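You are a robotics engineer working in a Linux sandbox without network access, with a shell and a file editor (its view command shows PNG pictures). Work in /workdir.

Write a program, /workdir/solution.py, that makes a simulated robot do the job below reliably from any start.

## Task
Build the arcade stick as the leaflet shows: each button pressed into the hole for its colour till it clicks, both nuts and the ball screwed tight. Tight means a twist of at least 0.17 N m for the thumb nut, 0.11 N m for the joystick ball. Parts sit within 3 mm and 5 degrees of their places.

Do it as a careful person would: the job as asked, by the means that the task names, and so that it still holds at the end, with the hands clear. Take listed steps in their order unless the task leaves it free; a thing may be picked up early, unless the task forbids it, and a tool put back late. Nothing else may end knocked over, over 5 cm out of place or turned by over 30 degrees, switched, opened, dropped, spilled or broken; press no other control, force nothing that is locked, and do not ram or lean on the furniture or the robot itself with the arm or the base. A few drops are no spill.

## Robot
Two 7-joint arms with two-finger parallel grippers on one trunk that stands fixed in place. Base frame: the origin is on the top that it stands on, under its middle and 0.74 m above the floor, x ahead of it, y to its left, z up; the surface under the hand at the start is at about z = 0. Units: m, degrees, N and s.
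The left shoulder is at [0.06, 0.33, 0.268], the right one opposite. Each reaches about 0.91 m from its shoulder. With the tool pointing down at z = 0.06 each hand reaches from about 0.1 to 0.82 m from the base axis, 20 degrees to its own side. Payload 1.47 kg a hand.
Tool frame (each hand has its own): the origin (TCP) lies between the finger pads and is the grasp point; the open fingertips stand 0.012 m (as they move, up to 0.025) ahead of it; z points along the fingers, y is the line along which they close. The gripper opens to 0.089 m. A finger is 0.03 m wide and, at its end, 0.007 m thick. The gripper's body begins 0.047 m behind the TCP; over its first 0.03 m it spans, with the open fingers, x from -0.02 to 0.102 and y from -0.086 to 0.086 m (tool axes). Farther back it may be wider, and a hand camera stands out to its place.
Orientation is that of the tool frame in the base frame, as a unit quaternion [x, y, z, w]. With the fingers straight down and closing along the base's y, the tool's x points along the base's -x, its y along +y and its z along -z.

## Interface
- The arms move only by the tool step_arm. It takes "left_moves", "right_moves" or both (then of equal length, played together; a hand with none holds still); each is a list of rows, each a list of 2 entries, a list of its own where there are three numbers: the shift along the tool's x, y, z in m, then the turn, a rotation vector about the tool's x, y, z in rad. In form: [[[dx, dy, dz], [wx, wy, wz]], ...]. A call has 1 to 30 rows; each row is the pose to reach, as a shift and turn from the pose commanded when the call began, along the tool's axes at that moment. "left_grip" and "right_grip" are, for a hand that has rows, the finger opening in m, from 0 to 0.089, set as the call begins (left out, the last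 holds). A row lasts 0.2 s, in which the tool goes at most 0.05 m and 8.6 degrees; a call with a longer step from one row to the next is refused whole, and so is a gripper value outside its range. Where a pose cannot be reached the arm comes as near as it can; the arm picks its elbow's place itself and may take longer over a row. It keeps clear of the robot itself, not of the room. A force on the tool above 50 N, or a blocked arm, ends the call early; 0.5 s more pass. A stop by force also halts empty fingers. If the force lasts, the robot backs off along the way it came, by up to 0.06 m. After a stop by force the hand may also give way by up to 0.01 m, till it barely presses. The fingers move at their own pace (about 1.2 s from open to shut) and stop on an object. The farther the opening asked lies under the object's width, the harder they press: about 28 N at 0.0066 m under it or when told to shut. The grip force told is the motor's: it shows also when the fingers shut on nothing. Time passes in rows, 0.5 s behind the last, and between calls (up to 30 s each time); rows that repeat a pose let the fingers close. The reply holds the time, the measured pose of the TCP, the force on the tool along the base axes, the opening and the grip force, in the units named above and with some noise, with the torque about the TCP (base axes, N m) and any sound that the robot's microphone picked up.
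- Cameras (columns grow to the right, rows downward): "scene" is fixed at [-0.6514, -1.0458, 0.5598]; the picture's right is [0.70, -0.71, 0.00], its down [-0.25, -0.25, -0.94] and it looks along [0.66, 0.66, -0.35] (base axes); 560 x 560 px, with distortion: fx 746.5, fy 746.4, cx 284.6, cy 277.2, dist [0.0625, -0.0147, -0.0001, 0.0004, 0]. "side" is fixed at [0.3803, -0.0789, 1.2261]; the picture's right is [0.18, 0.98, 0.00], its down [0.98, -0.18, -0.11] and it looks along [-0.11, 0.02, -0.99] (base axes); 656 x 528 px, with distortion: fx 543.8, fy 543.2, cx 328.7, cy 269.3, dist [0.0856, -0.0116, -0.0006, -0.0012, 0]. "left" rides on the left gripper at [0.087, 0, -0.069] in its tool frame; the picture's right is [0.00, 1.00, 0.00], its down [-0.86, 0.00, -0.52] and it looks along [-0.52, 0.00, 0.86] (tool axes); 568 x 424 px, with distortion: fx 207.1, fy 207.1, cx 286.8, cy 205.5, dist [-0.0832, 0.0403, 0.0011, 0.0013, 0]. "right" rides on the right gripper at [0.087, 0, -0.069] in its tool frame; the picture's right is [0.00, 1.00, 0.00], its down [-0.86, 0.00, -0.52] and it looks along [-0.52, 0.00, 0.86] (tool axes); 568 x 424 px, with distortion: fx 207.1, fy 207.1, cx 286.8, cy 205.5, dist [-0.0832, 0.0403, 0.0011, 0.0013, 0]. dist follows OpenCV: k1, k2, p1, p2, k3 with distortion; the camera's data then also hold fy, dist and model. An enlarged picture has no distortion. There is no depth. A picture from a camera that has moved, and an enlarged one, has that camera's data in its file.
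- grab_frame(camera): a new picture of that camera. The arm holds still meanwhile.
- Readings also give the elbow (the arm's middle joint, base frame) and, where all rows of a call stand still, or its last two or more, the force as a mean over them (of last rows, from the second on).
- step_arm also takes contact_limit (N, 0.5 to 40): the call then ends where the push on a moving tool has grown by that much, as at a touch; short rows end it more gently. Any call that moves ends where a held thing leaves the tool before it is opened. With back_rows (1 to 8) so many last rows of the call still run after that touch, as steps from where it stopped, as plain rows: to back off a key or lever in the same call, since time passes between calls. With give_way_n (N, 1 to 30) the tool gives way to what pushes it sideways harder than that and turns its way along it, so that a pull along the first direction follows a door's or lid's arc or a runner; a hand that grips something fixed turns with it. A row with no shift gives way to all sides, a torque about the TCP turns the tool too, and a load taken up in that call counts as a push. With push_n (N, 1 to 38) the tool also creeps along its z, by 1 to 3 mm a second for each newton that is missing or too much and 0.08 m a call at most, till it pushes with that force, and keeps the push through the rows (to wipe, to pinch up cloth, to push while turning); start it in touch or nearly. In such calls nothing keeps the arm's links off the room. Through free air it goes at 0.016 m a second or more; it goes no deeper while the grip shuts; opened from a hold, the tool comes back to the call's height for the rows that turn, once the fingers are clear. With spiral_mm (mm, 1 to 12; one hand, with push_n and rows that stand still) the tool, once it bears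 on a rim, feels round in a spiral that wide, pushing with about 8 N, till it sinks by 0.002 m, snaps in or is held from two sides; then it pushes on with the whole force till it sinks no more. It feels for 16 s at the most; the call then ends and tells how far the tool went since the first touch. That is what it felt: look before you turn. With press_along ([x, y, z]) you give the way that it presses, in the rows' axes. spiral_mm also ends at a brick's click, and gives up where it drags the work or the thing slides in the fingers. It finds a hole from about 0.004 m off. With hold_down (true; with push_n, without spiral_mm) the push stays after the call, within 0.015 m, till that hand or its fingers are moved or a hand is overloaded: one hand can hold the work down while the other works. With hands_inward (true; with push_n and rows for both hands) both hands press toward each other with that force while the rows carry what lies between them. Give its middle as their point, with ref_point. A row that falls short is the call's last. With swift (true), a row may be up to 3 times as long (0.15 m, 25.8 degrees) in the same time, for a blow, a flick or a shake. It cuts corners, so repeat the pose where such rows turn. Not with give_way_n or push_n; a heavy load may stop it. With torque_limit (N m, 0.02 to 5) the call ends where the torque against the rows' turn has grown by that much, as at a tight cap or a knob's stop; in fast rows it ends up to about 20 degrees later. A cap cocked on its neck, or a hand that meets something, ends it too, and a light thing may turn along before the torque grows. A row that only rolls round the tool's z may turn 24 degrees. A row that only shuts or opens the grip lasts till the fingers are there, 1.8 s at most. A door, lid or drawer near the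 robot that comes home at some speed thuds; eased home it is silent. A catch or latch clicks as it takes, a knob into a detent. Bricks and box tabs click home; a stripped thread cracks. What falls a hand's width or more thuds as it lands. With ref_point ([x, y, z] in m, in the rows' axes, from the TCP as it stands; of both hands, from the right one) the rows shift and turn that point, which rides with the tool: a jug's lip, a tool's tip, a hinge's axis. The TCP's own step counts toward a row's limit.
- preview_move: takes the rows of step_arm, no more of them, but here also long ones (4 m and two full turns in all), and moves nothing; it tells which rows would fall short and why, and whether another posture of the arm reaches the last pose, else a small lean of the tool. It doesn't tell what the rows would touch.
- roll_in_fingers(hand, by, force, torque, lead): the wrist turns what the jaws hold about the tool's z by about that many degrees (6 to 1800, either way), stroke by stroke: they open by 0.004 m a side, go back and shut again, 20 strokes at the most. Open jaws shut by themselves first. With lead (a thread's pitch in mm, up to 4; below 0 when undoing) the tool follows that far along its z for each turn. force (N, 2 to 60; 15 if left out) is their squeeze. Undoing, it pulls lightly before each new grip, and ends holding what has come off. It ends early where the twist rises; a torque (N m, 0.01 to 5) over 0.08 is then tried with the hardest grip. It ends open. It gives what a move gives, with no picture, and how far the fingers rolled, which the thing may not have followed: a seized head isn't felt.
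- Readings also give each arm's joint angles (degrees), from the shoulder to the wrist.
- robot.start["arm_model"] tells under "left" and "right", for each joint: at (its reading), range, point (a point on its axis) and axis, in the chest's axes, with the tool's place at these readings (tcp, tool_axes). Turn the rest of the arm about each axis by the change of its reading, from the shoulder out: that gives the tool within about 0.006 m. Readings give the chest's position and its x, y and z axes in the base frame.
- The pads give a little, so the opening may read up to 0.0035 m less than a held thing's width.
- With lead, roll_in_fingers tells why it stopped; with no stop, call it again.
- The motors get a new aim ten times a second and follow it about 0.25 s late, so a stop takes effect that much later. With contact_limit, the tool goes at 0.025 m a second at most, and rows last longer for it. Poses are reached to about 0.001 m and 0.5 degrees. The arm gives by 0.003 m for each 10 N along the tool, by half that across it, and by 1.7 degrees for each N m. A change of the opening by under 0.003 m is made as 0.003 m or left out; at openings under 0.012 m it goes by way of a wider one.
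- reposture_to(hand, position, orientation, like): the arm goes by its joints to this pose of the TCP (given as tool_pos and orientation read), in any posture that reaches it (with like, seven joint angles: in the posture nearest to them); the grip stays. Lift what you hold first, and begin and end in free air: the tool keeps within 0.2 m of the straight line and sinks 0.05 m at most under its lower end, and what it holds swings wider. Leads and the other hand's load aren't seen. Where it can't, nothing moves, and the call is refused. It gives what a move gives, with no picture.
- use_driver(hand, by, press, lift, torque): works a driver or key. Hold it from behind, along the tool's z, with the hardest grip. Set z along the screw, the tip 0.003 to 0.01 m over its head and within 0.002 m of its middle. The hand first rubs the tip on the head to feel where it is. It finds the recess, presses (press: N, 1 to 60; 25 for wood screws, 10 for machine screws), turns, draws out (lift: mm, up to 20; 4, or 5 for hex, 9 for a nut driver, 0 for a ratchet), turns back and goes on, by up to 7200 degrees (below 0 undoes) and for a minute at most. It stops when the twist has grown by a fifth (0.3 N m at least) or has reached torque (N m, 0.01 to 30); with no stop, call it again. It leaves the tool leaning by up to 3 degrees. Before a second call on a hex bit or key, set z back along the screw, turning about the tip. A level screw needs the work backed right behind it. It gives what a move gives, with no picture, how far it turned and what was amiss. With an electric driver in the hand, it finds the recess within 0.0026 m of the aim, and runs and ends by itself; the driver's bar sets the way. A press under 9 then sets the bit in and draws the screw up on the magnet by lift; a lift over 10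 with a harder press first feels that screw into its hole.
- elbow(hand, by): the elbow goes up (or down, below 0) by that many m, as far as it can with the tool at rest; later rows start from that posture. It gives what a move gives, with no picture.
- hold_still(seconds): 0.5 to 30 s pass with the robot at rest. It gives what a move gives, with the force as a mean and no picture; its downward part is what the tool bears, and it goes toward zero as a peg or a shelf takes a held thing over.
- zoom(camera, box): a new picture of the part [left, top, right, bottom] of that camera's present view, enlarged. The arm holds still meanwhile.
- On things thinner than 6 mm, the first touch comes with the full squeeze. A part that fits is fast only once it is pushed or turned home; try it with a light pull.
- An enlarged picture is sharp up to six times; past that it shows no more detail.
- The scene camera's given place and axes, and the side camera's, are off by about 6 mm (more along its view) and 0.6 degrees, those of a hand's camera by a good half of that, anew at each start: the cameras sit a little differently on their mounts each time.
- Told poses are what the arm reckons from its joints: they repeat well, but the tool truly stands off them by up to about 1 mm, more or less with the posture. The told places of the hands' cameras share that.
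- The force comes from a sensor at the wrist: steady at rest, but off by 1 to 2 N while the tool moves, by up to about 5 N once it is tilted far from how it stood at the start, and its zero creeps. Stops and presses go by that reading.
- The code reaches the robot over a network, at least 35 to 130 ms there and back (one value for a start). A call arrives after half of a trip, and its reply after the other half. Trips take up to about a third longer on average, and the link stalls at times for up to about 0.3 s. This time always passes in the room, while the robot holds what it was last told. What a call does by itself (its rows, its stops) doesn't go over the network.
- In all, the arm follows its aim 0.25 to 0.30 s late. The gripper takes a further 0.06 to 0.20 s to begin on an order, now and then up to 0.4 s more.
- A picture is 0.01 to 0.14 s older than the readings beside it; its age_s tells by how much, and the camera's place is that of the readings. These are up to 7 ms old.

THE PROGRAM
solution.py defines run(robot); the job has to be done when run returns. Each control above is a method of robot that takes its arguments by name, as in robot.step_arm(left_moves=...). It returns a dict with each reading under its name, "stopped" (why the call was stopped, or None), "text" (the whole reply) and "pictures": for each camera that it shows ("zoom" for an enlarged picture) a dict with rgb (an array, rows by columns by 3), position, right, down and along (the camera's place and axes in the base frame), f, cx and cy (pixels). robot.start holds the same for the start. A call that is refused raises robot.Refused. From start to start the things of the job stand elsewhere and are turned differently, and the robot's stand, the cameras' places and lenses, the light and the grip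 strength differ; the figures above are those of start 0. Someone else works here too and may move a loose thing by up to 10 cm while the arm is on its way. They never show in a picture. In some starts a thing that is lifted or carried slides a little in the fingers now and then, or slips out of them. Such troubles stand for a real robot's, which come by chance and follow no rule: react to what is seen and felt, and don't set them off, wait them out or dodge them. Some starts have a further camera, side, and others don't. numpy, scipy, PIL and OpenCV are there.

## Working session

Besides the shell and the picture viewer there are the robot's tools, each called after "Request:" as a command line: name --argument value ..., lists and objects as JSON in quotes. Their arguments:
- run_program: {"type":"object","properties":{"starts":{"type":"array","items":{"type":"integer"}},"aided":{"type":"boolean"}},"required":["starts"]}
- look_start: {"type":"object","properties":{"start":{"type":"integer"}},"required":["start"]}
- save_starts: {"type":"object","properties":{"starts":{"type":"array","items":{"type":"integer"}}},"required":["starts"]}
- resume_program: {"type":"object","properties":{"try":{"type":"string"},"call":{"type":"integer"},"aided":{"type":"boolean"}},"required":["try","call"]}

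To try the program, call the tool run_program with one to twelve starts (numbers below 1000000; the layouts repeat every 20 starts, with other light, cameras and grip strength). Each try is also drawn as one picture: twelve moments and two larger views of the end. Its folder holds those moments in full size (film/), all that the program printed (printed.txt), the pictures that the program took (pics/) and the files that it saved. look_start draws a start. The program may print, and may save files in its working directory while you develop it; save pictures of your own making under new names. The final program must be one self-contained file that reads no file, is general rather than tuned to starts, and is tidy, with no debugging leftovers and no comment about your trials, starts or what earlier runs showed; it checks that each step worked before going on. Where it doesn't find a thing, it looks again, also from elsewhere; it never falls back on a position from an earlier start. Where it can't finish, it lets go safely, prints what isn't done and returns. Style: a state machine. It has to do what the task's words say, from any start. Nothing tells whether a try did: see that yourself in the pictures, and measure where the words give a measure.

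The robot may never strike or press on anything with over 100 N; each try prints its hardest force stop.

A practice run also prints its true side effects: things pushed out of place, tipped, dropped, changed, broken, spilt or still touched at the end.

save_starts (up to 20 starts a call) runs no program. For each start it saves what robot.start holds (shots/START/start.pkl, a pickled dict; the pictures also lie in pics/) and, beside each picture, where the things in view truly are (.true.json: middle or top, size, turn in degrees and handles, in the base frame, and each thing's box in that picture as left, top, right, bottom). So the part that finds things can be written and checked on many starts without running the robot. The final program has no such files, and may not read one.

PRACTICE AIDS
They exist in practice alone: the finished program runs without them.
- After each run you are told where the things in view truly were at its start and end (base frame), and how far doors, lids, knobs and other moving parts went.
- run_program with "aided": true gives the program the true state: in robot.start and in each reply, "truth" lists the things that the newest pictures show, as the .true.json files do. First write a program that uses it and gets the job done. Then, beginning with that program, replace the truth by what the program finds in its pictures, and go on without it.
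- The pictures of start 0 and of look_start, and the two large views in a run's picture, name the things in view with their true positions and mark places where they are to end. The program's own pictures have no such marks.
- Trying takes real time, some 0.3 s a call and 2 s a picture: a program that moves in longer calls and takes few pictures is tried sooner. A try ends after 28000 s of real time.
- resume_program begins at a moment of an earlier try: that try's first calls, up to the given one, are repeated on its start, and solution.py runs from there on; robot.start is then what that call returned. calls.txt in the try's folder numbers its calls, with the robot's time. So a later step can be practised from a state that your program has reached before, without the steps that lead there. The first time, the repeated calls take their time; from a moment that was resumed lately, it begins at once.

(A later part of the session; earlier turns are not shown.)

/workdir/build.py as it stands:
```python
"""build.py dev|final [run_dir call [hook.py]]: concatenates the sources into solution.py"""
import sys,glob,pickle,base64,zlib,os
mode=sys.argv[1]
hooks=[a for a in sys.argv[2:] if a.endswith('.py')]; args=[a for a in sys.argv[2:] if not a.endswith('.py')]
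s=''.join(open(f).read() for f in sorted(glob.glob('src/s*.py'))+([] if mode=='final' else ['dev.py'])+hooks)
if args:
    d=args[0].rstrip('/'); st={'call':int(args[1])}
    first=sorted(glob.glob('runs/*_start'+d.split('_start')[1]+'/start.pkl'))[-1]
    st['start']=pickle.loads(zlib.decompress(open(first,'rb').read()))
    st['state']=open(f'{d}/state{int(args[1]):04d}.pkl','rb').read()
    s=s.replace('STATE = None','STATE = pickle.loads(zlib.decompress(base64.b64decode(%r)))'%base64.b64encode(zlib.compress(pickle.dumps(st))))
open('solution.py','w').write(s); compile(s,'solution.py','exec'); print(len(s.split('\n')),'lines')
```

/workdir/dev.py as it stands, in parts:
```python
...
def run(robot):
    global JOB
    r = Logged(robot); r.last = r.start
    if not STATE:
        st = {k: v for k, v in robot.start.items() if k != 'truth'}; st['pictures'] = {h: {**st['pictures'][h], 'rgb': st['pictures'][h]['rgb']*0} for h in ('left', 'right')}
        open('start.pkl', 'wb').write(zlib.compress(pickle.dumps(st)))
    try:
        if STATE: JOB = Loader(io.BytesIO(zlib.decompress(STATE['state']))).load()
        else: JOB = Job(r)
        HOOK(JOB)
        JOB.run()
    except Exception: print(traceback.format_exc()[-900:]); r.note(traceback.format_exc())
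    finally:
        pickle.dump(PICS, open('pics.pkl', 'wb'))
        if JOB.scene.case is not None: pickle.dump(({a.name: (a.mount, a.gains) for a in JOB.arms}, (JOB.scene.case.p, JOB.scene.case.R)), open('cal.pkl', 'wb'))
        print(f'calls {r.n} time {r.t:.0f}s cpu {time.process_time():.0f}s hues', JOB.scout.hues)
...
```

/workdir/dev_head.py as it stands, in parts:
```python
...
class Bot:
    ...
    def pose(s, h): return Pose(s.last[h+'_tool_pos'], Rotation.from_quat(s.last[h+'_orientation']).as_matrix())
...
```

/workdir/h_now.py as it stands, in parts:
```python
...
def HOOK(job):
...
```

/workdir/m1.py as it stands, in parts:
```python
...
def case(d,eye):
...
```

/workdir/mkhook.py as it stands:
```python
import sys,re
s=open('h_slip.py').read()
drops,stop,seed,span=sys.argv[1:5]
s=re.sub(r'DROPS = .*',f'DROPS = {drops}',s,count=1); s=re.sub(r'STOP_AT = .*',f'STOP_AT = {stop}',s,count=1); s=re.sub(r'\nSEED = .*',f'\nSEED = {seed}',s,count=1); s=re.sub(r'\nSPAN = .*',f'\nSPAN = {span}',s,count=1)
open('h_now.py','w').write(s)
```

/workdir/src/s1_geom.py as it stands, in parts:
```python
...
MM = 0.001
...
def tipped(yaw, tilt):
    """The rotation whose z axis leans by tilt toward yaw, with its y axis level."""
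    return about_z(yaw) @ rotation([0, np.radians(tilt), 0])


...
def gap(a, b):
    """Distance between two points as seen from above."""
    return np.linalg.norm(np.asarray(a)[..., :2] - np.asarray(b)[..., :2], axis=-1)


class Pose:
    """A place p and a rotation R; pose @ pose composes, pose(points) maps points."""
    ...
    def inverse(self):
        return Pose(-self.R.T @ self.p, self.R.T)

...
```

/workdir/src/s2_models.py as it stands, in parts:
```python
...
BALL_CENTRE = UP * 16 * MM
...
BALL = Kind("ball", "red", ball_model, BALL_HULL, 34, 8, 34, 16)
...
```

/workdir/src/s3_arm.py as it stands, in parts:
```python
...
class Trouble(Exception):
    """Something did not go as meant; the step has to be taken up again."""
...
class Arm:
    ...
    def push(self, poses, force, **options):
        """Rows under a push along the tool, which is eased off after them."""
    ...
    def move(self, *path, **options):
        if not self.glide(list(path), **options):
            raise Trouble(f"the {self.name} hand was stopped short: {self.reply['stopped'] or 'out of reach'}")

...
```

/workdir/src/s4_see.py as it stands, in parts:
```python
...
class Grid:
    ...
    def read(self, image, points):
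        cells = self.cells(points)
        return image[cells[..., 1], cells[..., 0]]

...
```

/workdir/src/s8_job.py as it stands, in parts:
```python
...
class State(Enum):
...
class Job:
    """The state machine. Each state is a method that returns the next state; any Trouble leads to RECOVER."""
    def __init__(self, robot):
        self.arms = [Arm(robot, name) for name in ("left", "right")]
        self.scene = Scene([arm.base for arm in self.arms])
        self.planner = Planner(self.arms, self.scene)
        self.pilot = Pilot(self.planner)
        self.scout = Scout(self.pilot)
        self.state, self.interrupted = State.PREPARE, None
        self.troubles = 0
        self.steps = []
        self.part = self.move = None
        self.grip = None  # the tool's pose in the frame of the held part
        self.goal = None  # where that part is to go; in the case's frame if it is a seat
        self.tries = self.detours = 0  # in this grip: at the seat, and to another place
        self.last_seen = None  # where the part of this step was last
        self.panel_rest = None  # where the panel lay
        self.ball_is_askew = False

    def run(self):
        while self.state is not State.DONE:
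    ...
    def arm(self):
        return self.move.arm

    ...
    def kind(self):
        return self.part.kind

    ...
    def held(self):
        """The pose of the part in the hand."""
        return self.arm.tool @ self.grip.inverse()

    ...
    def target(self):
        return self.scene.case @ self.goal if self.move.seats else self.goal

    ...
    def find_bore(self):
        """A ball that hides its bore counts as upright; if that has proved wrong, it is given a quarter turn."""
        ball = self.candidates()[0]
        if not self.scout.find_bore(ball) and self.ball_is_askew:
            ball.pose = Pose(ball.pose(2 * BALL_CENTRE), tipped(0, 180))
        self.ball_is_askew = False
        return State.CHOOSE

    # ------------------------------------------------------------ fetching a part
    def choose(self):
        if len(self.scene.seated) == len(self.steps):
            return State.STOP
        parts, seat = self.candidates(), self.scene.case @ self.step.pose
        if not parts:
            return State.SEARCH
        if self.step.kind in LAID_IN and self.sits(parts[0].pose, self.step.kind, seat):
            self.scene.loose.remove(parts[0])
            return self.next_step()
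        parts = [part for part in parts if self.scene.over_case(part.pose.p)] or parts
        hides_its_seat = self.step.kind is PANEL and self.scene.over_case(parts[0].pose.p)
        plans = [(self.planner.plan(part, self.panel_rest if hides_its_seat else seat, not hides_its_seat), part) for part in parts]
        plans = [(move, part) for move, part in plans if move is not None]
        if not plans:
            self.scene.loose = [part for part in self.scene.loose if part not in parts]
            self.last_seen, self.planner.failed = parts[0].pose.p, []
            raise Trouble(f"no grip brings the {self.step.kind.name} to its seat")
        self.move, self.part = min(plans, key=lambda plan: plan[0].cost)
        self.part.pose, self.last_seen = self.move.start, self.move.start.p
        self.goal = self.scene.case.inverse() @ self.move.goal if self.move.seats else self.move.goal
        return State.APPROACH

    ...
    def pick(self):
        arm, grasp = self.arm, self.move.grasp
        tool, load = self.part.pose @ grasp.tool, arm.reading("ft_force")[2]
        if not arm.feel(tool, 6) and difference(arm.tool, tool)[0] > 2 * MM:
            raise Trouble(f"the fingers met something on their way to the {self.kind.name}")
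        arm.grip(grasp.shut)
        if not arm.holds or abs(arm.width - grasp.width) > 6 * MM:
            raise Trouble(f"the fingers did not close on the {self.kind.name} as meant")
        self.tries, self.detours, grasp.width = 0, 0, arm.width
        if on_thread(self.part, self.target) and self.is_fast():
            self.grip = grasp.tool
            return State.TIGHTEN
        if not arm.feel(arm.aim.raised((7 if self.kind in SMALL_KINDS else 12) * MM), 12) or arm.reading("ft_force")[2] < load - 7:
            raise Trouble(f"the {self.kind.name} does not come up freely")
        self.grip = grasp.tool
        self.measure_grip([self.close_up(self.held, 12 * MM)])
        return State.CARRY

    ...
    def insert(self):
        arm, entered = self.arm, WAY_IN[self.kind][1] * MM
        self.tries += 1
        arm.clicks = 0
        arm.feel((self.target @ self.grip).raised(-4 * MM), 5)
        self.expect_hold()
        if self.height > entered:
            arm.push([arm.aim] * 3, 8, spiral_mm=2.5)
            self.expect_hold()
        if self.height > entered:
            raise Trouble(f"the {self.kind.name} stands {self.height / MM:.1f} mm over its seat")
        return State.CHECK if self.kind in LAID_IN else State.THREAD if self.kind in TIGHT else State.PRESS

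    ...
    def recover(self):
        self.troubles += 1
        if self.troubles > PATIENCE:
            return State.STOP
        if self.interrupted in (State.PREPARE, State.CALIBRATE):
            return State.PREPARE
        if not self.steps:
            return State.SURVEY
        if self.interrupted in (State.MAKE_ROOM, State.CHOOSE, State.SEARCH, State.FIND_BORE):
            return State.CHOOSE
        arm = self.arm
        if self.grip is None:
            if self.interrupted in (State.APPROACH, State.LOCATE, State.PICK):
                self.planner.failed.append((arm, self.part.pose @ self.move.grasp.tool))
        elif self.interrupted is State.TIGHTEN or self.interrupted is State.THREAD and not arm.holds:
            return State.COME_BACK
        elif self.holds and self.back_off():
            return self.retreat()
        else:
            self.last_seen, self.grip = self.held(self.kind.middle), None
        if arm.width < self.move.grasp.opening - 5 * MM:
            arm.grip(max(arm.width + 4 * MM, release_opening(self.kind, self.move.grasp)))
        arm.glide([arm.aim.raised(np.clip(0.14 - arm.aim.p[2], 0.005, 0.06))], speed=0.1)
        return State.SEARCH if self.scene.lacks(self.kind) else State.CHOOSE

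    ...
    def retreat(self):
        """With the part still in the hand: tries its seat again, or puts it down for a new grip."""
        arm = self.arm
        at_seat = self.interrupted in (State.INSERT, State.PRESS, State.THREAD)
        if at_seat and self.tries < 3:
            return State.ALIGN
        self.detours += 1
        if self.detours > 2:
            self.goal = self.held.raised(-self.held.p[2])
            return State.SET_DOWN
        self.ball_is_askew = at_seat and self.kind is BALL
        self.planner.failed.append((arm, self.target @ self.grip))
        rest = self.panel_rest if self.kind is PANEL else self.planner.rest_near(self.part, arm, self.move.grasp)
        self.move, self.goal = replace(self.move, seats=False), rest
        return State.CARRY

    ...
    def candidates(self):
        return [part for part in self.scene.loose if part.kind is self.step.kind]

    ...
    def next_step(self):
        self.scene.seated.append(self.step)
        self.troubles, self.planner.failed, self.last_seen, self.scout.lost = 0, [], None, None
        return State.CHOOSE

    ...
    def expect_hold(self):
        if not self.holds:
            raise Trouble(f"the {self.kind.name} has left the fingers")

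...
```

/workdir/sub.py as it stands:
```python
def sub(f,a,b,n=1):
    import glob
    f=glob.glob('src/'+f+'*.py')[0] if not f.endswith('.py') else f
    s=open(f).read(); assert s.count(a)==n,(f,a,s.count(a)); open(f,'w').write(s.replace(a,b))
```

```bash
cd /workdir && python3 - <<'E'
from sub import sub
sub('s8','''        self.ball_is_askew = False

    def run''','''        self.has_fallen = False  # the part of this step
        self.ball_turn = np.eye(3)  # how the ball is taken to lie when its bore doesn't show

    def run''')
sub('s8','''        """A ball that hides its bore counts as upright; if that has proved wrong, it is given a quarter turn."""
        ball = self.candidates()[0]
        if not self.scout.find_bore(ball) and self.ball_is_askew:
            ball.pose = Pose(ball.pose(2 * BALL_CENTRE), tipped(0, 180))
        self.ball_is_askew = False
        return State.CHOOSE
''','''        ball = self.candidates()[0]
        if not self.scout.find_bore(ball):
            ball.pose = Pose(ball.pose(BALL_CENTRE) - self.ball_turn @ BALL_CENTRE, self.ball_turn)
        return State.CHOOSE
''')
sub('s8','''        self.goal = self.scene.case.inverse() @ self.move.goal if self.move.seats else self.move.goal
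        return State.APPROACH''','''        self.goal = self.scene.case.inverse() @ self.move.goal if self.move.seats else self.move.goal
        return State.APPROACH''')
sub('s8','''        self.tries, self.detours, grasp.width = 0, 0, arm.width
''','''        self.tries, self.detours, grasp.width = 0, 0, arm.width
        if self.kind is BALL:
            self.ball_turn = self.target.R
''')
sub('s8','''        self.ball_is_askew = at_seat and self.kind is BALL
''','''        if at_seat and self.kind is BALL:
            self.ball_turn = tipped(0, 180)  # so it gets turned over, and its bore comes into sight
''')
sub('s8','''        if self.height > entered:
            arm.push([arm.aim] * 3, 8, spiral_mm=2.5)
            self.expect_hold()
        if self.height > entered:
            raise Trouble(f"the {self.kind.name} stands {self.height / MM:.1f} mm over its seat")
''','''        may_slide_off = self.kind is BALL and self.has_fallen
        if self.height > entered and not may_slide_off:
            arm.push([arm.aim] * 3, 8, spiral_mm=2.5)
            self.expect_hold()
        if self.height > entered or gap(self.held.p, self.target.p) > 8 * MM:
            raise Trouble(f"the {self.kind.name} does not go into its seat")
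''')
sub('s8','''            self.last_seen, self.grip = self.held(self.kind.middle), None
''','''            self.last_seen, self.grip, self.has_fallen = self.held(self.kind.middle), None, True
''')
sub('s8','''        self.troubles, self.planner.failed, self.last_seen, self.scout.lost = 0, [], None, None
''','''        self.troubles, self.has_fallen, self.last_seen = 0, False, None
        self.planner.failed, self.scout.lost = [], None
''')
s=open('dev.py').read()
s=s.replace("        HOOK(JOB)\n","        for k, v in vars(Job(r)).items(): vars(JOB).setdefault(k, v)\n        HOOK(JOB)\n")
open('dev.py','w').write(s)
E
python3 build.py dev runs/049_start129 877 h_now.py
```

```text
2605 lines
```

Request:
resume_program --try "runs/049_start129" --call 877

```text
start 129: the program ran to its end; ended at 1770 s after 255 calls; force stops 0; side effects: none; picture: runs/055_start129/film.png
truly, at the start (base frame, m): circuit board middle [0.503, 0.007, 0.019], turned 26.0 degrees; joystick unit middle [0.439, -0.192, 0.039], turned 86.0 degrees; button panel middle [0.232, 0.09, 0.026], turned -110.0 degrees; shaft sleeve middle [0.375, -0.697, 0.015], turned 13.0 degrees; dust washer middle [0.431, -0.59, 0.019], turned -96.0 degrees; thumb nut middle [0.351, -0.427, 0.007], turned 147.0 degrees; thumb nut middle [0.336, -0.527, 0.007], turned 140.0 degrees; orange arcade button middle [0.143, -0.425, 0.015], turned -104.0 degrees; teal arcade button middle [0.158, -0.108, 0.015], turned -177.0 degrees; white arcade button middle [0.081, -0.516, 0.015], turned 47.0 degrees; purple arcade button middle [0.228, -0.437, 0.015], turned 85.0 degrees; teal arcade button middle [0.033, -0.436, 0.015], turned 81.0 degrees; purple arcade button middle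 [0.135, -0.251, 0.015], turned 162.0 degrees; orange arcade button middle [0.529, -0.585, 0.015], turned 39.0 degrees; white arcade button middle [0.442, -0.692, 0.015], turned -110.0 degrees; start button middle [0.425, -0.272, 0.015], turned -11.0 degrees
truly, at the end (base frame, m): joystick unit middle [0.285, -0.167, 0.047], turned 178.0 degrees; button panel middle [0.29, -0.252, 0.048], turned -92.0 degrees; shaft sleeve middle [0.285, -0.166, 0.06], turned 102.0 degrees; dust washer middle [0.285, -0.166, 0.051], turned -24.0 degrees; thumb nut middle [0.223, -0.372, 0.057], turned -122.0 degrees; thumb nut middle [0.356, -0.133, 0.057], turned -76.0 degrees; orange arcade button middle [0.268, -0.313, 0.046], turned 59.0 degrees; teal arcade button middle [0.309, -0.276, 0.046], turned 122.0 degrees; white arcade button middle [0.261, -0.35, 0.046], turned 165.0 degrees; purple arcade button middle [0.3, -0.352, 0.046], turned 99.0 degrees; teal arcade button middle [0.256, -0.236, 0.046], turned 169.0 degrees; purple arcade button middle [0.269, -0.275, 0.046], turned 115.0 degrees; orange arcade button middle [0.296, -0.238, 0.046], turned 82.0 degrees; white arcade button middle [0.308, -0.314, 0.046], turned -7.0 degrees; start button middle [0.343, -0.219, 0.046], turned 32.0 degrees; joystick ball middle [0.285, -0.167, 0.094], turned -92.0 degrees
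CARRY: the right hand was stopped short: dropped
INSERT: the ball does not go into its seat
INSERT: the ball does not go into its seat
INSERT: the ball does not go into its seat
The arcade stick is built.
calls 1132 time 1770s cpu 37s hues ['orange', 'teal', 'grey', 'purple', 'teal', 'purple', 'orange', 'grey']
```

```bash
cd /workdir && grep -E "^== APPR|^!!|add|DROP|refused|REFUSED|twist|fit (check)" runs/055_start129/log.txt | cut -c1-190 | head -40; python3 mkhook.py '{"ball":1}' 99 0 '(0.72,0.73)' && python3 build.py dev runs/049_start129 877 h_now.py
```

```text
>> DROP ball 40 of 46 [ 286.3 -247.3   64.3] yaw -96.5 tilt 0.2
!! TROUBLE carry the right hand was stopped short: dropped
>>  add ball [ 277.7 -250.7   55.5] yaw 0.0 tilt 0.0
== APPROACH after #897 ball right cost 0.5 seats True stance 0/0 from [ 276.5 -250.6   56.2] yaw -165.0 tilt 0.0 to [ 285.8 -167.    78.4] yaw -61.7 tilt 0.0
!! TROUBLE insert the ball does not go into its seat
!! TROUBLE insert the ball does not go into its seat
!! TROUBLE insert the ball does not go into its seat
>>  add ball [ 469.9 -246.2   -0.5] yaw 0.0 tilt 0.0
== APPROACH after #946 ball right cost 17.1 seats False stance 0/0 from [ 471.  -243.9   30.9] yaw 90.0 tilt 180.0 to [338.3  -9.1  17.3] yaw 73.5 tilt 90.0
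>>  add ball [349.5 -16.4   0.6] yaw 0.0 tilt 0.0
== APPROACH after #976 ball left cost 16.9 seats False stance 0/0 from [355.6 -16.4  31.3] yaw 179.6 tilt 158.7 to [434.6 235.3  17.3] yaw 10.0 tilt 90.0
>>  add ball [428.8 211.2   1.1] yaw 0.0 tilt 0.0
== APPROACH after #1003 ball left cost 16.2 seats False stance 0/0 from [432.7 224.3  24.7] yaw 44.4 tilt 118.1 to [434.6 235.3  17.3] yaw -106.6 tilt 90.0
>>  add ball [425.8 220.6   0.6] yaw 0.0 tilt 0.0
== APPROACH after #1032 ball left cost 6.2 seats False stance 0/0 from [431.3 237.4  15.1] yaw -106.6 tilt 90.0 to [430. 220.   0.] yaw -106.7 tilt 0.0
>>  add ball [429.  220.1  -0.6] yaw 0.0 tilt 0.0
== APPROACH after #1062 ball left cost 0.1 seats True stance 0/0 from [429.9 221.7  -1.2] yaw 163.3 tilt 0.0 to [ 285.8 -166.7   78.6] yaw -166.7 tilt 0.0
#1126 1763s roll l by=160 torque=0.17 lead=1 p 284.7,-165.6,111.9 q 39,24,29,109,-15,50,-12 F -0,-0,-0 w 50.0/0 fingers rolled: 112.0 strokes: 3 stopped: the twist at the wrist rose to the t
>>  fit check ball [ 284.6 -166.9   79. ] yaw -167.4 tilt 0.0 moved [ 1.6 -0.5  0.6] sup 0.83 n 40
2605 lines
```

Request:
resume_program --try "runs/049_start129" --call 877

```text
start 129: the program ran to its end; ended at 1527 s after 91 calls; force stops 0; side effects: none; picture: runs/056_start129/film.png
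truly, at the start (base frame, m): circuit board middle [0.503, 0.007, 0.019], turned 26.0 degrees; joystick unit middle [0.439, -0.192, 0.039], turned 86.0 degrees; button panel middle [0.232, 0.09, 0.026], turned -110.0 degrees; shaft sleeve middle [0.375, -0.697, 0.015], turned 13.0 degrees; dust washer middle [0.431, -0.59, 0.019], turned -96.0 degrees; thumb nut middle [0.351, -0.427, 0.007], turned 147.0 degrees; thumb nut middle [0.336, -0.527, 0.007], turned 140.0 degrees; orange arcade button middle [0.143, -0.425, 0.015], turned -104.0 degrees; teal arcade button middle [0.158, -0.108, 0.015], turned -177.0 degrees; white arcade button middle [0.081, -0.516, 0.015], turned 47.0 degrees; purple arcade button middle [0.228, -0.437, 0.015], turned 85.0 degrees; teal arcade button middle [0.033, -0.436, 0.015], turned 81.0 degrees; purple arcade button middle [0.135, -0.251, 0.015], turned 162.0 degrees; orange arcade button middle [0.529, -0.585, 0.015], turned 39.0 degrees; white arcade button middle [0.442, -0.692, 0.015], turned -110.0 degrees; start button middle [0.425, -0.272, 0.015], turned -11.0 degrees
truly, at the end (base frame, m): joystick unit middle [0.283, -0.167, 0.047], turned 179.0 degrees; button panel middle [0.289, -0.252, 0.048], turned -92.0 degrees; shaft sleeve middle [0.283, -0.167, 0.06], turned 104.0 degrees; dust washer middle [0.283, -0.167, 0.051], turned -24.0 degrees; thumb nut middle [0.223, -0.372, 0.057], turned -122.0 degrees; thumb nut middle [0.354, -0.132, 0.057], turned -76.0 degrees; orange arcade button middle [0.268, -0.313, 0.046], turned 60.0 degrees; teal arcade button middle [0.309, -0.276, 0.046], turned 122.0 degrees; white arcade button middle [0.26, -0.35, 0.046], turned 166.0 degrees; purple arcade button middle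 [0.3, -0.352, 0.046], turned 99.0 degrees; teal arcade button middle [0.255, -0.236, 0.046], turned 169.0 degrees; purple arcade button middle [0.269, -0.275, 0.046], turned 116.0 degrees; orange arcade button middle [0.295, -0.237, 0.046], turned 83.0 degrees; white arcade button middle [0.308, -0.314, 0.046], turned -6.0 degrees; start button middle [0.342, -0.219, 0.046], turned 32.0 degrees; joystick ball middle [0.283, -0.167, 0.094], turned -62.0 degrees
CARRY: the right hand was stopped short: dropped
The arcade stick is built.
calls 968 time 1527s cpu 8s hues ['orange', 'teal', 'grey', 'purple', 'teal', 'purple', 'orange', 'grey']
```

```bash
cd /workdir && cp -r src bak/src_056 && python3 build.py dev
```

```text
2581 lines
```

Request:
run_program --starts '[160,162,163,164,167,168,170]'

```text
start 160: the program ran to its end; ended at 1412 s after 898 calls; force stops 0; side effects: none; picture: runs/057_start160/film.png
truly, at the start (base frame, m): circuit board middle [0.506, 0.296, 0.017], turned -131.0 degrees; joystick unit middle [0.477, -0.035, 0.039], turned -14.0 degrees; button panel middle [0.27, 0.296, 0.026], turned -108.0 degrees; shaft sleeve middle [0.459, -0.187, 0.023], turned -28.0 degrees; dust washer middle [0.454, -0.425, 0.019], turned -90.0 degrees; thumb nut middle [0.3, -0.307, 0.007], turned 4.0 degrees; thumb nut middle [0.377, -0.319, 0.007], turned -135.0 degrees; orange arcade button middle [0.351, -0.532, 0.015], turned -153.0 degrees; teal arcade button middle [0.132, 0.021, 0.015], turned -54.0 degrees; white arcade button middle [0.135, -0.066, 0.015], turned -141.0 degrees; purple arcade button middle [0.174, -0.24, 0.015], turned -50.0 degrees; teal arcade button middle [0.388, -0.26, 0.015], turned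 60.0 degrees; purple arcade button middle [0.151, -0.55, 0.015], turned 78.0 degrees; orange arcade button middle [0.623, -0.377, 0.015], turned -5.0 degrees; white arcade button middle [0.171, -0.451, 0.015], turned -15.0 degrees; start button middle [0.428, -0.108, 0.015], turned -42.0 degrees
truly, at the end (base frame, m): circuit board middle [0.296, -0.093, 0.018], turned -90.0 degrees; joystick unit middle [0.288, 0.033, 0.047], turned 1.0 degrees; button panel middle [0.295, -0.052, 0.048], turned -90.0 degrees; shaft sleeve middle [0.287, 0.033, 0.06], turned -57.0 degrees; dust washer middle [0.287, 0.033, 0.051], turned -43.0 degrees; thumb nut middle [0.358, 0.07, 0.057], turned 126.0 degrees; thumb nut middle [0.234, -0.175, 0.057], turned -89.0 degrees; orange arcade button middle [0.3, -0.037, 0.046], turned -78.0 degrees; teal arcade button middle [0.26, -0.037, 0.046], turned -84.0 degrees; white arcade button middle [0.316, -0.113, 0.046], turned -155.0 degrees; purple arcade button middle [0.276, -0.075, 0.046], turned -111.0 degrees; teal arcade button middle [0.316, -0.075, 0.046], turned 91.0 degrees; purple arcade button middle [0.31, -0.151, 0.046], turned -147.0 degrees; orange arcade button middle [0.276, -0.113, 0.046], turned -169.0 degrees; white arcade button middle [0.27, -0.151, 0.046], turned 76.0 degrees; start button middle [0.347, -0.017, 0.046], turned -72.0 degrees
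LOCATE: the joystick is not where it was
APPROACH: the left arm finds no way to its place
APPROACH: the right arm finds no way to its place
APPROACH: the left arm finds no way to its place
LOCATE: the orange button is not where it was
The arcade stick is built.
calls 898 time 1412s cpu 141s hues ['orange', 'teal', 'grey', 'purple', 'teal', 'purple', 'orange', 'grey']

start 162: the program ran to its end; ended at 1350 s after 816 calls; force stops 0; side effects: none; picture: runs/057_start162/film.png
truly, at the start (base frame, m): circuit board middle [0.479, 0.474, 0.019], turned -164.0 degrees; joystick unit middle [0.514, 0.357, 0.039], turned -65.0 degrees; button panel middle [0.219, 0.598, 0.026], turned -81.0 degrees; shaft sleeve middle [0.523, 0.031, 0.015], turned -67.0 degrees; dust washer middle [0.45, -0.153, 0.019], turned -91.0 degrees; thumb nut middle [0.382, -0.137, 0.007], turned 82.0 degrees; thumb nut middle [0.525, 0.197, 0.007], turned 8.0 degrees; orange arcade button middle [0.245, -0.046, 0.015], turned -171.0 degrees; teal arcade button middle [0.133, -0.158, 0.015], turned -66.0 degrees; white arcade button middle [0.216, 0.051, 0.015], turned 109.0 degrees; purple arcade button middle [0.518, 0.076, 0.015], turned -173.0 degrees; teal arcade button middle [0.259, -0.151, 0.015], turned -5.0 degrees; purple arcade button middle [0.545, -0.206, 0.015], turned 169.0 degrees; orange arcade button middle [0.428, 0.167, 0.015], turned -21.0 degrees; white arcade button middle [0.358, -0.061, 0.015], turned -116.0 degrees; start button middle [0.389, 0.054, 0.015], turned -178.0 degrees
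truly, at the end (base frame, m): circuit board middle [0.295, 0.213, 0.018], turned -90.0 degrees; joystick unit middle [0.287, 0.338, 0.047], turned -179.0 degrees; button panel middle [0.295, 0.252, 0.048], turned -90.0 degrees; shaft sleeve middle [0.287, 0.338, 0.06], turned 99.0 degrees; dust washer middle [0.287, 0.338, 0.051], turned -30.0 degrees; thumb nut middle [0.357, 0.375, 0.057], turned -85.0 degrees; thumb nut middle [0.233, 0.131, 0.057], turned 172.0 degrees; orange arcade button middle [0.3, 0.267, 0.046], turned -126.0 degrees; teal arcade button middle [0.26, 0.267, 0.046], turned -22.0 degrees; white arcade button middle [0.315, 0.191, 0.046], turned 108.0 degrees; purple arcade button middle [0.275, 0.229, 0.046], turned -24.0 degrees; teal arcade button middle [0.315, 0.229, 0.046], turned 10.0 degrees; purple arcade button middle [0.309, 0.153, 0.046], turned -101.0 degrees; orange arcade button middle [0.275, 0.191, 0.046], turned -112.0 degrees; white arcade button middle [0.269, 0.153, 0.046], turned -71.0 degrees; start button middle [0.347, 0.287, 0.046], turned -163.0 degrees
LOCATE: the start button is not where it was
The arcade stick is built.
calls 816 time 1350s cpu 121s hues ['orange', 'teal', 'grey', 'purple', 'teal', 'purple', 'orange', 'grey']

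start 163: the program ran to its end; ended at 1456 s after 923 calls; force stops 0; side effects: none; picture: runs/057_start163/film.png
truly, at the start (base frame, m): circuit board middle [0.465, 0.527, 0.019], turned 108.0 degrees; joystick unit middle [0.393, 0.164, 0.039], turned -8.0 degrees; button panel middle [0.212, 0.552, 0.026], turned -70.0 degrees; shaft sleeve middle [0.46, 0.154, 0.015], turned -96.0 degrees; dust washer middle [0.404, -0.175, 0.019], turned -90.0 degrees; thumb nut middle [0.324, -0.005, 0.007], turned 30.0 degrees; thumb nut middle [0.115, -0.042, 0.007], turned -55.0 degrees; orange arcade button middle [0.524, -0.098, 0.015], turned 117.0 degrees; teal arcade button middle [0.202, 0.008, 0.015], turned 77.0 degrees; white arcade button middle [0.103, -0.236, 0.015], turned -124.0 degrees; purple arcade button middle [0.234, -0.057, 0.015], turned -75.0 degrees; teal arcade button middle [0.494, -0.179, 0.015], turned -45.0 degrees; purple arcade button middle [0.026, -0.106, 0.015], turned -120.0 degrees; orange arcade button middle [0.185, -0.193, 0.015], turned 82.0 degrees; white arcade button middle [0.325, -0.145, 0.015], turned 124.0 degrees; start button middle [0.481, 0.22, 0.015], turned 155.0 degrees
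truly, at the end (base frame, m): circuit board middle [0.244, 0.161, 0.018], turned -90.0 degrees; joystick unit middle [0.237, 0.286, 0.047], turned 1.0 degrees; button panel middle [0.244, 0.201, 0.048], turned -91.0 degrees; shaft sleeve middle [0.237, 0.286, 0.06], turned -89.0 degrees; dust washer middle [0.237, 0.286, 0.051], turned 6.0 degrees; thumb nut middle [0.181, 0.08, 0.057], turned 61.0 degrees; thumb nut middle [0.307, 0.323, 0.057], turned 59.0 degrees; orange arcade button middle [0.249, 0.216, 0.046], turned -109.0 degrees; teal arcade button middle [0.264, 0.178, 0.046], turned 122.0 degrees; white arcade button middle [0.217, 0.102, 0.046], turned -141.0 degrees; purple arcade button middle [0.257, 0.102, 0.046], turned -61.0 degrees; teal arcade button middle [0.209, 0.216, 0.046], turned -31.0 degrees; purple arcade button middle [0.224, 0.178, 0.046], turned -151.0 degrees; orange arcade button middle [0.223, 0.14, 0.046], turned 36.0 degrees; white arcade button middle [0.263, 0.14, 0.046], turned 169.0 degrees; start button middle [0.296, 0.235, 0.046], turned -41.0 degrees
INSERT: the washer has left the fingers
LOCATE: the ball is not where it was
The arcade stick is built.
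calls 923 time 1456s cpu 149s hues ['orange', 'teal', 'grey', 'purple', 'teal', 'purple', 'orange', 'grey']

start 164: the program ran to its end; ended at 1502 s after 906 calls; force stops 0; side effects: none; picture: runs/057_start164/film.png
truly, at the start (base frame, m): circuit board middle [0.489, 0.525, 0.019], turned 111.0 degrees; joystick unit middle [0.453, 0.208, 0.039], turned -101.0 degrees; button panel middle [0.189, 0.596, 0.026], turned -75.0 degrees; shaft sleeve middle [0.453, -0.212, 0.015], turned -10.0 degrees; dust washer middle [0.424, -0.115, 0.019], turned -92.0 degrees; thumb nut middle [0.274, 0.051, 0.007], turned 159.0 degrees; thumb nut middle [0.547, 0.295, 0.007], turned 150.0 degrees; orange arcade button middle [0.534, -0.052, 0.015], turned -43.0 degrees; teal arcade button middle [0.33, 0.057, 0.015], turned -170.0 degrees; white arcade button middle [0.305, -0.066, 0.015], turned 177.0 degrees; purple arcade button middle [0.337, -0.149, 0.015], turned 107.0 degrees; teal arcade button middle [0.089, 0.1, 0.015], turned 106.0 degrees; purple arcade button middle [0.5, -0.156, 0.015], turned -168.0 degrees; orange arcade button middle [0.165, -0.052, 0.015], turned -97.0 degrees; white arcade button middle [0.205, -0.277, 0.015], turned 99.0 degrees; start button middle [0.211, -0.184, 0.015], turned -83.0 degrees
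truly, at the end (base frame, m): circuit board middle [0.295, 0.21, 0.018], turned -91.0 degrees; joystick unit middle [0.287, 0.335, 0.047], turned 91.0 degrees; button panel middle [0.295, 0.251, 0.048], turned -91.0 degrees; shaft sleeve middle [0.287, 0.336, 0.06], turned 124.0 degrees; dust washer middle [0.287, 0.336, 0.051], turned -47.0 degrees; thumb nut middle [0.357, 0.372, 0.057], turned -8.0 degrees; thumb nut middle [0.232, 0.129, 0.057], turned -54.0 degrees; orange arcade button middle [0.275, 0.19, 0.046], turned 61.0 degrees; teal arcade button middle [0.26, 0.266, 0.046], turned -111.0 degrees; white arcade button middle [0.315, 0.189, 0.046], turned 101.0 degrees; purple arcade button middle [0.308, 0.151, 0.046], turned 152.0 degrees; teal arcade button middle [0.315, 0.227, 0.046], turned 121.0 degrees; purple arcade button middle [0.275, 0.228, 0.046], turned 146.0 degrees; orange arcade button middle [0.3, 0.266, 0.046], turned -38.0 degrees; white arcade button middle [0.268, 0.152, 0.046], turned -174.0 degrees; start button middle [0.347, 0.285, 0.046], turned -19.0 degrees
INSERT: the start button has left the fingers
The arcade stick is built.
calls 906 time 1502s cpu 162s hues ['orange', 'teal', 'grey', 'purple', 'teal', 'purple', 'orange', 'grey']

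start 167: the program ran to its end; ended at 1684 s after 1089 calls; force stops 1, the hardest at 50 N; side effects: none; picture: runs/057_start167/film.png
truly, at the start (base frame, m): circuit board middle [0.481, 0.465, 0.014], turned 87.0 degrees; joystick unit middle [0.434, 0.092, 0.039], turned -170.0 degrees; button panel middle [0.247, 0.396, 0.026], turned -98.0 degrees; shaft sleeve middle [0.257, -0.298, 0.015], turned 140.0 degrees; dust washer middle [0.449, -0.382, 0.019], turned -92.0 degrees; thumb nut middle [0.267, -0.251, 0.007], turned -134.0 degrees; thumb nut middle [0.156, -0.128, 0.007], turned -85.0 degrees; orange arcade button middle [0.53, -0.112, 0.015], turned -134.0 degrees; teal arcade button middle [0.141, 0.047, 0.015], turned 120.0 degrees; white arcade button middle [0.308, -0.381, 0.015], turned 178.0 degrees; purple arcade button middle [0.522, -0.002, 0.015], turned 49.0 degrees; teal arcade button middle [0.099, -0.03, 0.015], turned 141.0 degrees; purple arcade button middle [0.264, -0.187, 0.015], turned -63.0 degrees; orange arcade button middle [0.193, -0.218, 0.015], turned -167.0 degrees; white arcade button middle [0.383, -0.265, 0.015], turned -74.0 degrees; start button middle [0.368, -0.202, 0.015], turned 140.0 degrees
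truly, at the end (base frame, m): circuit board middle [0.296, 0.009, 0.018], turned -89.0 degrees; joystick unit middle [0.286, 0.134, 0.047], turned -179.0 degrees; button panel middle [0.296, 0.049, 0.048], turned -89.0 degrees; shaft sleeve middle [0.287, 0.134, 0.06], turned 157.0 degrees; dust washer middle [0.458, -0.385, 0.019], turned -102.0 degrees; thumb nut middle [0.237, -0.074, 0.057], turned -59.0 degrees; thumb nut middle [0.355, 0.173, 0.057], turned -58.0 degrees; orange arcade button middle [0.278, -0.013, 0.046], turned -73.0 degrees; teal arcade button middle [0.317, 0.026, 0.046], turned 91.0 degrees; white arcade button middle [0.318, -0.012, 0.046], turned -91.0 degrees; purple arcade button middle [0.277, 0.025, 0.046], turned -100.0 degrees; teal arcade button middle [0.261, 0.063, 0.046], turned 171.0 degrees; purple arcade button middle [0.313, -0.05, 0.046], turned -32.0 degrees; orange arcade button middle [0.301, 0.064, 0.046], turned -6.0 degrees; white arcade button middle [0.273, -0.051, 0.046], turned 3.0 degrees; start button middle [0.347, 0.085, 0.046], turned 127.0 degrees
TIGHTEN: the thumb nut is not on its thread
CARRY: the right arm finds no way to its place
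LOCATE: the orange button is not where it was
LOCATE: the sleeve is not where it was
CARRY: the right arm finds no way to its place
PICK: the fingers did not close on the washer as meant
PICK: the fingers did not close on the washer as meant
PICK: the fingers did not close on the washer as meant
PICK: the fingers did not close on the washer as meant
PICK: the fingers did not close on the washer as meant
PICK: the fingers did not close on the washer as meant
PICK: the fingers did not close on the washer as meant
PICK: the fingers did not close on the washer as meant
PICK: the fingers did not close on the washer as meant
PICK: the fingers did not close on the washer as meant
PICK: the fingers did not close on the washer as meant
PICK: the fingers did not close on the washer as meant
PICK: the fingers did not close on the washer as meant
PICK: the fingers did not close on the washer as meant
PICK: the fingers did not close on the washer as meant
Not done: washer, ball
calls 1089 time 1684s cpu 252s hues ['orange', 'teal', 'grey', 'purple', 'teal', 'purple', 'orange', 'grey']

start 168: the program ran to its end; ended at 1507 s after 929 calls; force stops 0; side effects: none; picture: runs/057_start168/film.png
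truly, at the start (base frame, m): circuit board middle [0.521, 0.458, 0.019], turned -77.0 degrees; joystick unit middle [0.482, 0.232, 0.039], turned -74.0 degrees; button panel middle [0.277, 0.496, 0.026], turned -115.0 degrees; shaft sleeve middle [0.351, -0.023, 0.015], turned 168.0 degrees; dust washer middle [0.439, -0.174, 0.019], turned -90.0 degrees; thumb nut middle [0.282, -0.048, 0.007], turned -34.0 degrees; thumb nut middle [0.564, 0.106, 0.007], turned 69.0 degrees; orange arcade button middle [0.252, -0.113, 0.015], turned -6.0 degrees; teal arcade button middle [0.324, -0.118, 0.015], turned 102.0 degrees; white arcade button middle [0.444, -0.267, 0.015], turned 34.0 degrees; purple arcade button middle [0.594, -0.201, 0.015], turned -82.0 degrees; teal arcade button middle [0.19, -0.273, 0.015], turned -78.0 degrees; purple arcade button middle [0.096, -0.176, 0.015], turned 24.0 degrees; orange arcade button middle [0.251, -0.297, 0.015], turned 30.0 degrees; white arcade button middle [0.121, 0.129, 0.015], turned 91.0 degrees; start button middle [0.527, 0.003, 0.015], turned -178.0 degrees
truly, at the end (base frame, m): circuit board middle [0.298, 0.111, 0.018], turned -90.0 degrees; joystick unit middle [0.289, 0.236, 0.047], turned -89.0 degrees; button panel middle [0.299, 0.15, 0.048], turned -90.0 degrees; shaft sleeve middle [0.29, 0.236, 0.06], turned -116.0 degrees; dust washer middle [0.29, 0.236, 0.051], turned -43.0 degrees; thumb nut middle [0.359, 0.273, 0.057], turned 120.0 degrees; thumb nut middle [0.236, 0.029, 0.057], turned 102.0 degrees; orange arcade button middle [0.303, 0.165, 0.046], turned 10.0 degrees; teal arcade button middle [0.319, 0.127, 0.046], turned 88.0 degrees; white arcade button middle [0.319, 0.089, 0.046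], turned 95.0 degrees; purple arcade button middle [0.313, 0.051, 0.046], turned 23.0 degrees; teal arcade button middle [0.263, 0.165, 0.046], turned -19.0 degrees; purple arcade button middle [0.279, 0.127, 0.046], turned -35.0 degrees; orange arcade button middle [0.279, 0.089, 0.046], turned 104.0 degrees; white arcade button middle [0.273, 0.051, 0.046], turned 61.0 degrees; start button middle [0.35, 0.185, 0.046], turned -12.0 degrees
CARRY: the right arm finds no way to its place
LOCATE: the ball is not where it was
The arcade stick is built.
calls 929 time 1507s cpu 144s hues ['orange', 'teal', 'grey', 'purple', 'teal', 'purple', 'orange', 'grey']

start 170: the program ran to its end; ended at 2103 s after 1303 calls; force stops 0; side effects: none; picture: runs/057_start170/film.png
truly, at the start (base frame, m): circuit board middle [0.399, 0.414, 0.015], turned 0.0 degrees; joystick unit middle [0.409, 0.209, 0.039], turned 52.0 degrees; button panel middle [0.193, 0.525, 0.026], turned -92.0 degrees; shaft sleeve middle [0.466, -0.099, 0.015], turned 93.0 degrees; dust washer middle [0.382, -0.167, 0.019], turned -90.0 degrees; thumb nut middle [0.463, 0.102, 0.007], turned -178.0 degrees; thumb nut middle [0.313, 0.005, 0.007], turned -131.0 degrees; orange arcade button middle [0.236, -0.24, 0.015], turned -59.0 degrees; teal arcade button middle [0.22, -0.008, 0.015], turned 148.0 degrees; white arcade button middle [0.105, -0.155, 0.015], turned -49.0 degrees; purple arcade button middle [0.51, -0.244, 0.015], turned 16.0 degrees; teal arcade button middle [0.154, -0.025, 0.015], turned 177.0 degrees; purple arcade button middle [0.027, -0.228, 0.015], turned -110.0 degrees; orange arcade button middle [0.068, 0.104, 0.015], turned 61.0 degrees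; white arcade button middle [0.089, 0.218, 0.015], turned 4.0 degrees; start button middle [0.41, 0.113, 0.015], turned -174.0 degrees
truly, at the end (base frame, m): circuit board middle [0.237, 0.165, 0.018], turned -91.0 degrees; joystick unit middle [0.231, 0.29, 0.047], turned 90.0 degrees; button panel middle [0.238, 0.205, 0.048], turned -91.0 degrees; shaft sleeve middle [0.231, 0.291, 0.06], turned 61.0 degrees; dust washer middle [0.232, 0.291, 0.051], turned 52.0 degrees; thumb nut middle [0.172, 0.084, 0.057], turned -28.0 degrees; thumb nut middle [0.302, 0.325, 0.057], turned -33.0 degrees; orange arcade button middle [0.216, 0.145, 0.046], turned -45.0 degrees; teal arcade button middle [0.203, 0.221, 0.046], turned 177.0 degrees; white arcade button middle [0.256, 0.144, 0.046], turned -65.0 degrees; purple arcade button middle [0.25, 0.106, 0.046], turned 90.0 degrees; teal arcade button middle [0.257, 0.182, 0.046], turned -124.0 degrees; purple arcade button middle [0.217, 0.183, 0.046], turned -96.0 degrees; orange arcade button middle [0.243, 0.22, 0.046], turned 104.0 degrees; white arcade button middle [0.21, 0.107, 0.046], turned -88.0 degrees; start button middle [0.29, 0.239, 0.046], turned -130.0 degrees
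APPROACH: the left arm finds no way to its place
CARRY: the right arm finds no way to its place
PICK: the fingers did not close on the washer as meant
ALIGN: the left hand was stopped short: stopped in row 1 (left hand): the held thing left the tool; the commanded pose is now the measured one
CARRY: the left arm did not get to its place: stopped (left hand): the held thing left the tool; the commanded pose is now the measured one
PICK: the fingers met something on their way to the washer
PICK: the fingers met something on their way to the washer
PICK: the fingers met something on their way to the washer
PICK: the fingers met something on their way to the washer
PICK: the fingers met something on their way to the washer
PICK: the fingers met something on their way to the washer
PICK: the fingers met something on their way to the washer
PICK: the fingers met something on their way to the washer
PICK: the fingers met something on their way to the washer
PICK: the fingers met something on their way to the washer
PICK: the fingers met something on their way to the washer
The arcade stick is built.
calls 1303 time 2103s cpu 305s hues ['orange', 'teal', 'grey', 'purple', 'teal', 'purple', 'orange', 'grey']
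```

```bash
cd /workdir; grep -n -E "^!!|APPROACH.*washer|50 N|force" runs/057_start167/log.txt | cut -c1-210 | head -50
```

```text
427:!! TROUBLE tighten the thumb nut is not on its thread
624:!! TROUBLE carry the right arm finds no way to its place
658:!! TROUBLE locate the orange button is not where it was
1063:!! TROUBLE locate the sleeve is not where it was
1099:!! TROUBLE carry the right arm finds no way to its place
1158:== APPROACH after #806 washer right cost 4.3 seats True stance 0/0 from [ 447.3 -385.1   20. ] yaw 165.0 tilt 0.0 to [285.3 132.6  49.9] yaw -118.8 tilt 0.0
1176:!! TROUBLE pick the fingers did not close on the washer as meant
1189:== APPROACH after #827 washer right cost 4.3 seats True stance 0/0 from [ 446.8 -383.1   18. ] yaw -165.0 tilt 0.0 to [285.3 132.6  49.9] yaw -118.8 tilt 0.0
1205:!! TROUBLE pick the fingers did not close on the washer as meant
1218:== APPROACH after #846 washer right cost 4.3 seats True stance 0/0 from [ 446.6 -383.3   18.3] yaw 135.0 tilt 0.0 to [285.3 132.6  49.9] yaw -118.8 tilt 0.0
1233:!! TROUBLE pick the fingers did not close on the washer as meant
1246:== APPROACH after #864 washer right cost 4.3 seats True stance 0/0 from [ 451.  -380.1   18. ] yaw -135.0 tilt 0.0 to [285.3 132.6  49.9] yaw -118.8 tilt 0.0
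1261:!! TROUBLE pick the fingers did not close on the washer as meant
1274:== APPROACH after #882 washer right cost 4.4 seats True stance 0/0 from [ 450.7 -379.7   18.5] yaw 105.0 tilt 0.0 to [285.3 132.6  49.9] yaw -118.8 tilt 0.0
1290:!! TROUBLE pick the fingers did not close on the washer as meant
1304:== APPROACH after #902 washer right cost 4.4 seats True stance 0/0 from [ 451.2 -379.8   18.3] yaw -105.0 tilt 0.0 to [285.3 132.6  49.9] yaw -118.8 tilt 0.0
1319:!! TROUBLE pick the fingers did not close on the washer as meant
1333:== APPROACH after #921 washer right cost 4.5 seats True stance 0/0 from [ 450.9 -379.5   18.4] yaw 75.0 tilt 0.0 to [285.3 132.6  49.9] yaw -118.8 tilt 0.0
1348:!! TROUBLE pick the fingers did not close on the washer as meant
1361:== APPROACH after #939 washer right cost 4.6 seats True stance 0/0 from [ 449.7 -379.8   18.1] yaw -75.0 tilt 0.0 to [285.3 132.6  49.9] yaw -118.8 tilt 0.0
1376:!! TROUBLE pick the fingers did not close on the washer as meant
1389:== APPROACH after #957 washer right cost 4.8 seats True stance 0/0 from [ 451.9 -380.4   18.4] yaw 45.0 tilt 0.0 to [285.3 132.6  49.9] yaw -118.8 tilt 0.0
1404:!! TROUBLE pick the fingers did not close on the washer as meant
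1417:== APPROACH after #975 washer right cost 5.1 seats True stance 0/0 from [ 451.9 -380.2   18.3] yaw -45.0 tilt 0.0 to [285.3 132.6  49.9] yaw -118.8 tilt 0.0
1432:!! TROUBLE pick the fingers did not close on the washer as meant
1446:== APPROACH after #994 washer right cost 5.6 seats True stance 0/0 from [ 452.1 -378.9   18.2] yaw 15.0 tilt 0.0 to [285.3 132.6  49.9] yaw -118.8 tilt 0.0
1461:!! TROUBLE pick the fingers did not close on the washer as meant
1475:== APPROACH after #1013 washer right cost 14.3 seats True stance 0/0 from [ 454.4 -384.4   18.4] yaw 165.0 tilt 0.0 to [285.3 132.6  49.9] yaw -118.8 tilt 0.0
1491:!! TROUBLE pick the fingers did not close on the washer as meant
1506:== APPROACH after #1034 washer right cost 14.3 seats True stance 0/0 from [ 454.  -385.8   18.3] yaw -165.0 tilt 0.0 to [285.3 132.6  49.9] yaw -118.8 tilt 0.0
1521:#1045 1629s step r grip=0.0 p 455.4,-385.0,44.0 q -6,7,-2,144,1,29,-23 F 0,2,5 w 10.8/24 stopped in row 1 (right hand): the force on the tool passed its limit at 50 N (the readings are from after the stop)
1522:!! TROUBLE pick the fingers did not close on the washer as meant
1535:== APPROACH after #1053 washer right cost 14.3 seats True stance 0/0 from [ 454.1 -387.3   18.4] yaw 135.0 tilt 0.0 to [285.3 132.6  49.9] yaw -118.8 tilt 0.0
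1551:!! TROUBLE pick the fingers did not close on the washer as meant
1565:== APPROACH after #1073 washer right cost 14.3 seats True stance 0/0 from [ 456.  -385.7   18.2] yaw -135.0 tilt 0.0 to [285.3 132.6  49.9] yaw -118.8 tilt 0.0
1581:!! TROUBLE pick the fingers did not close on the washer as meant
```

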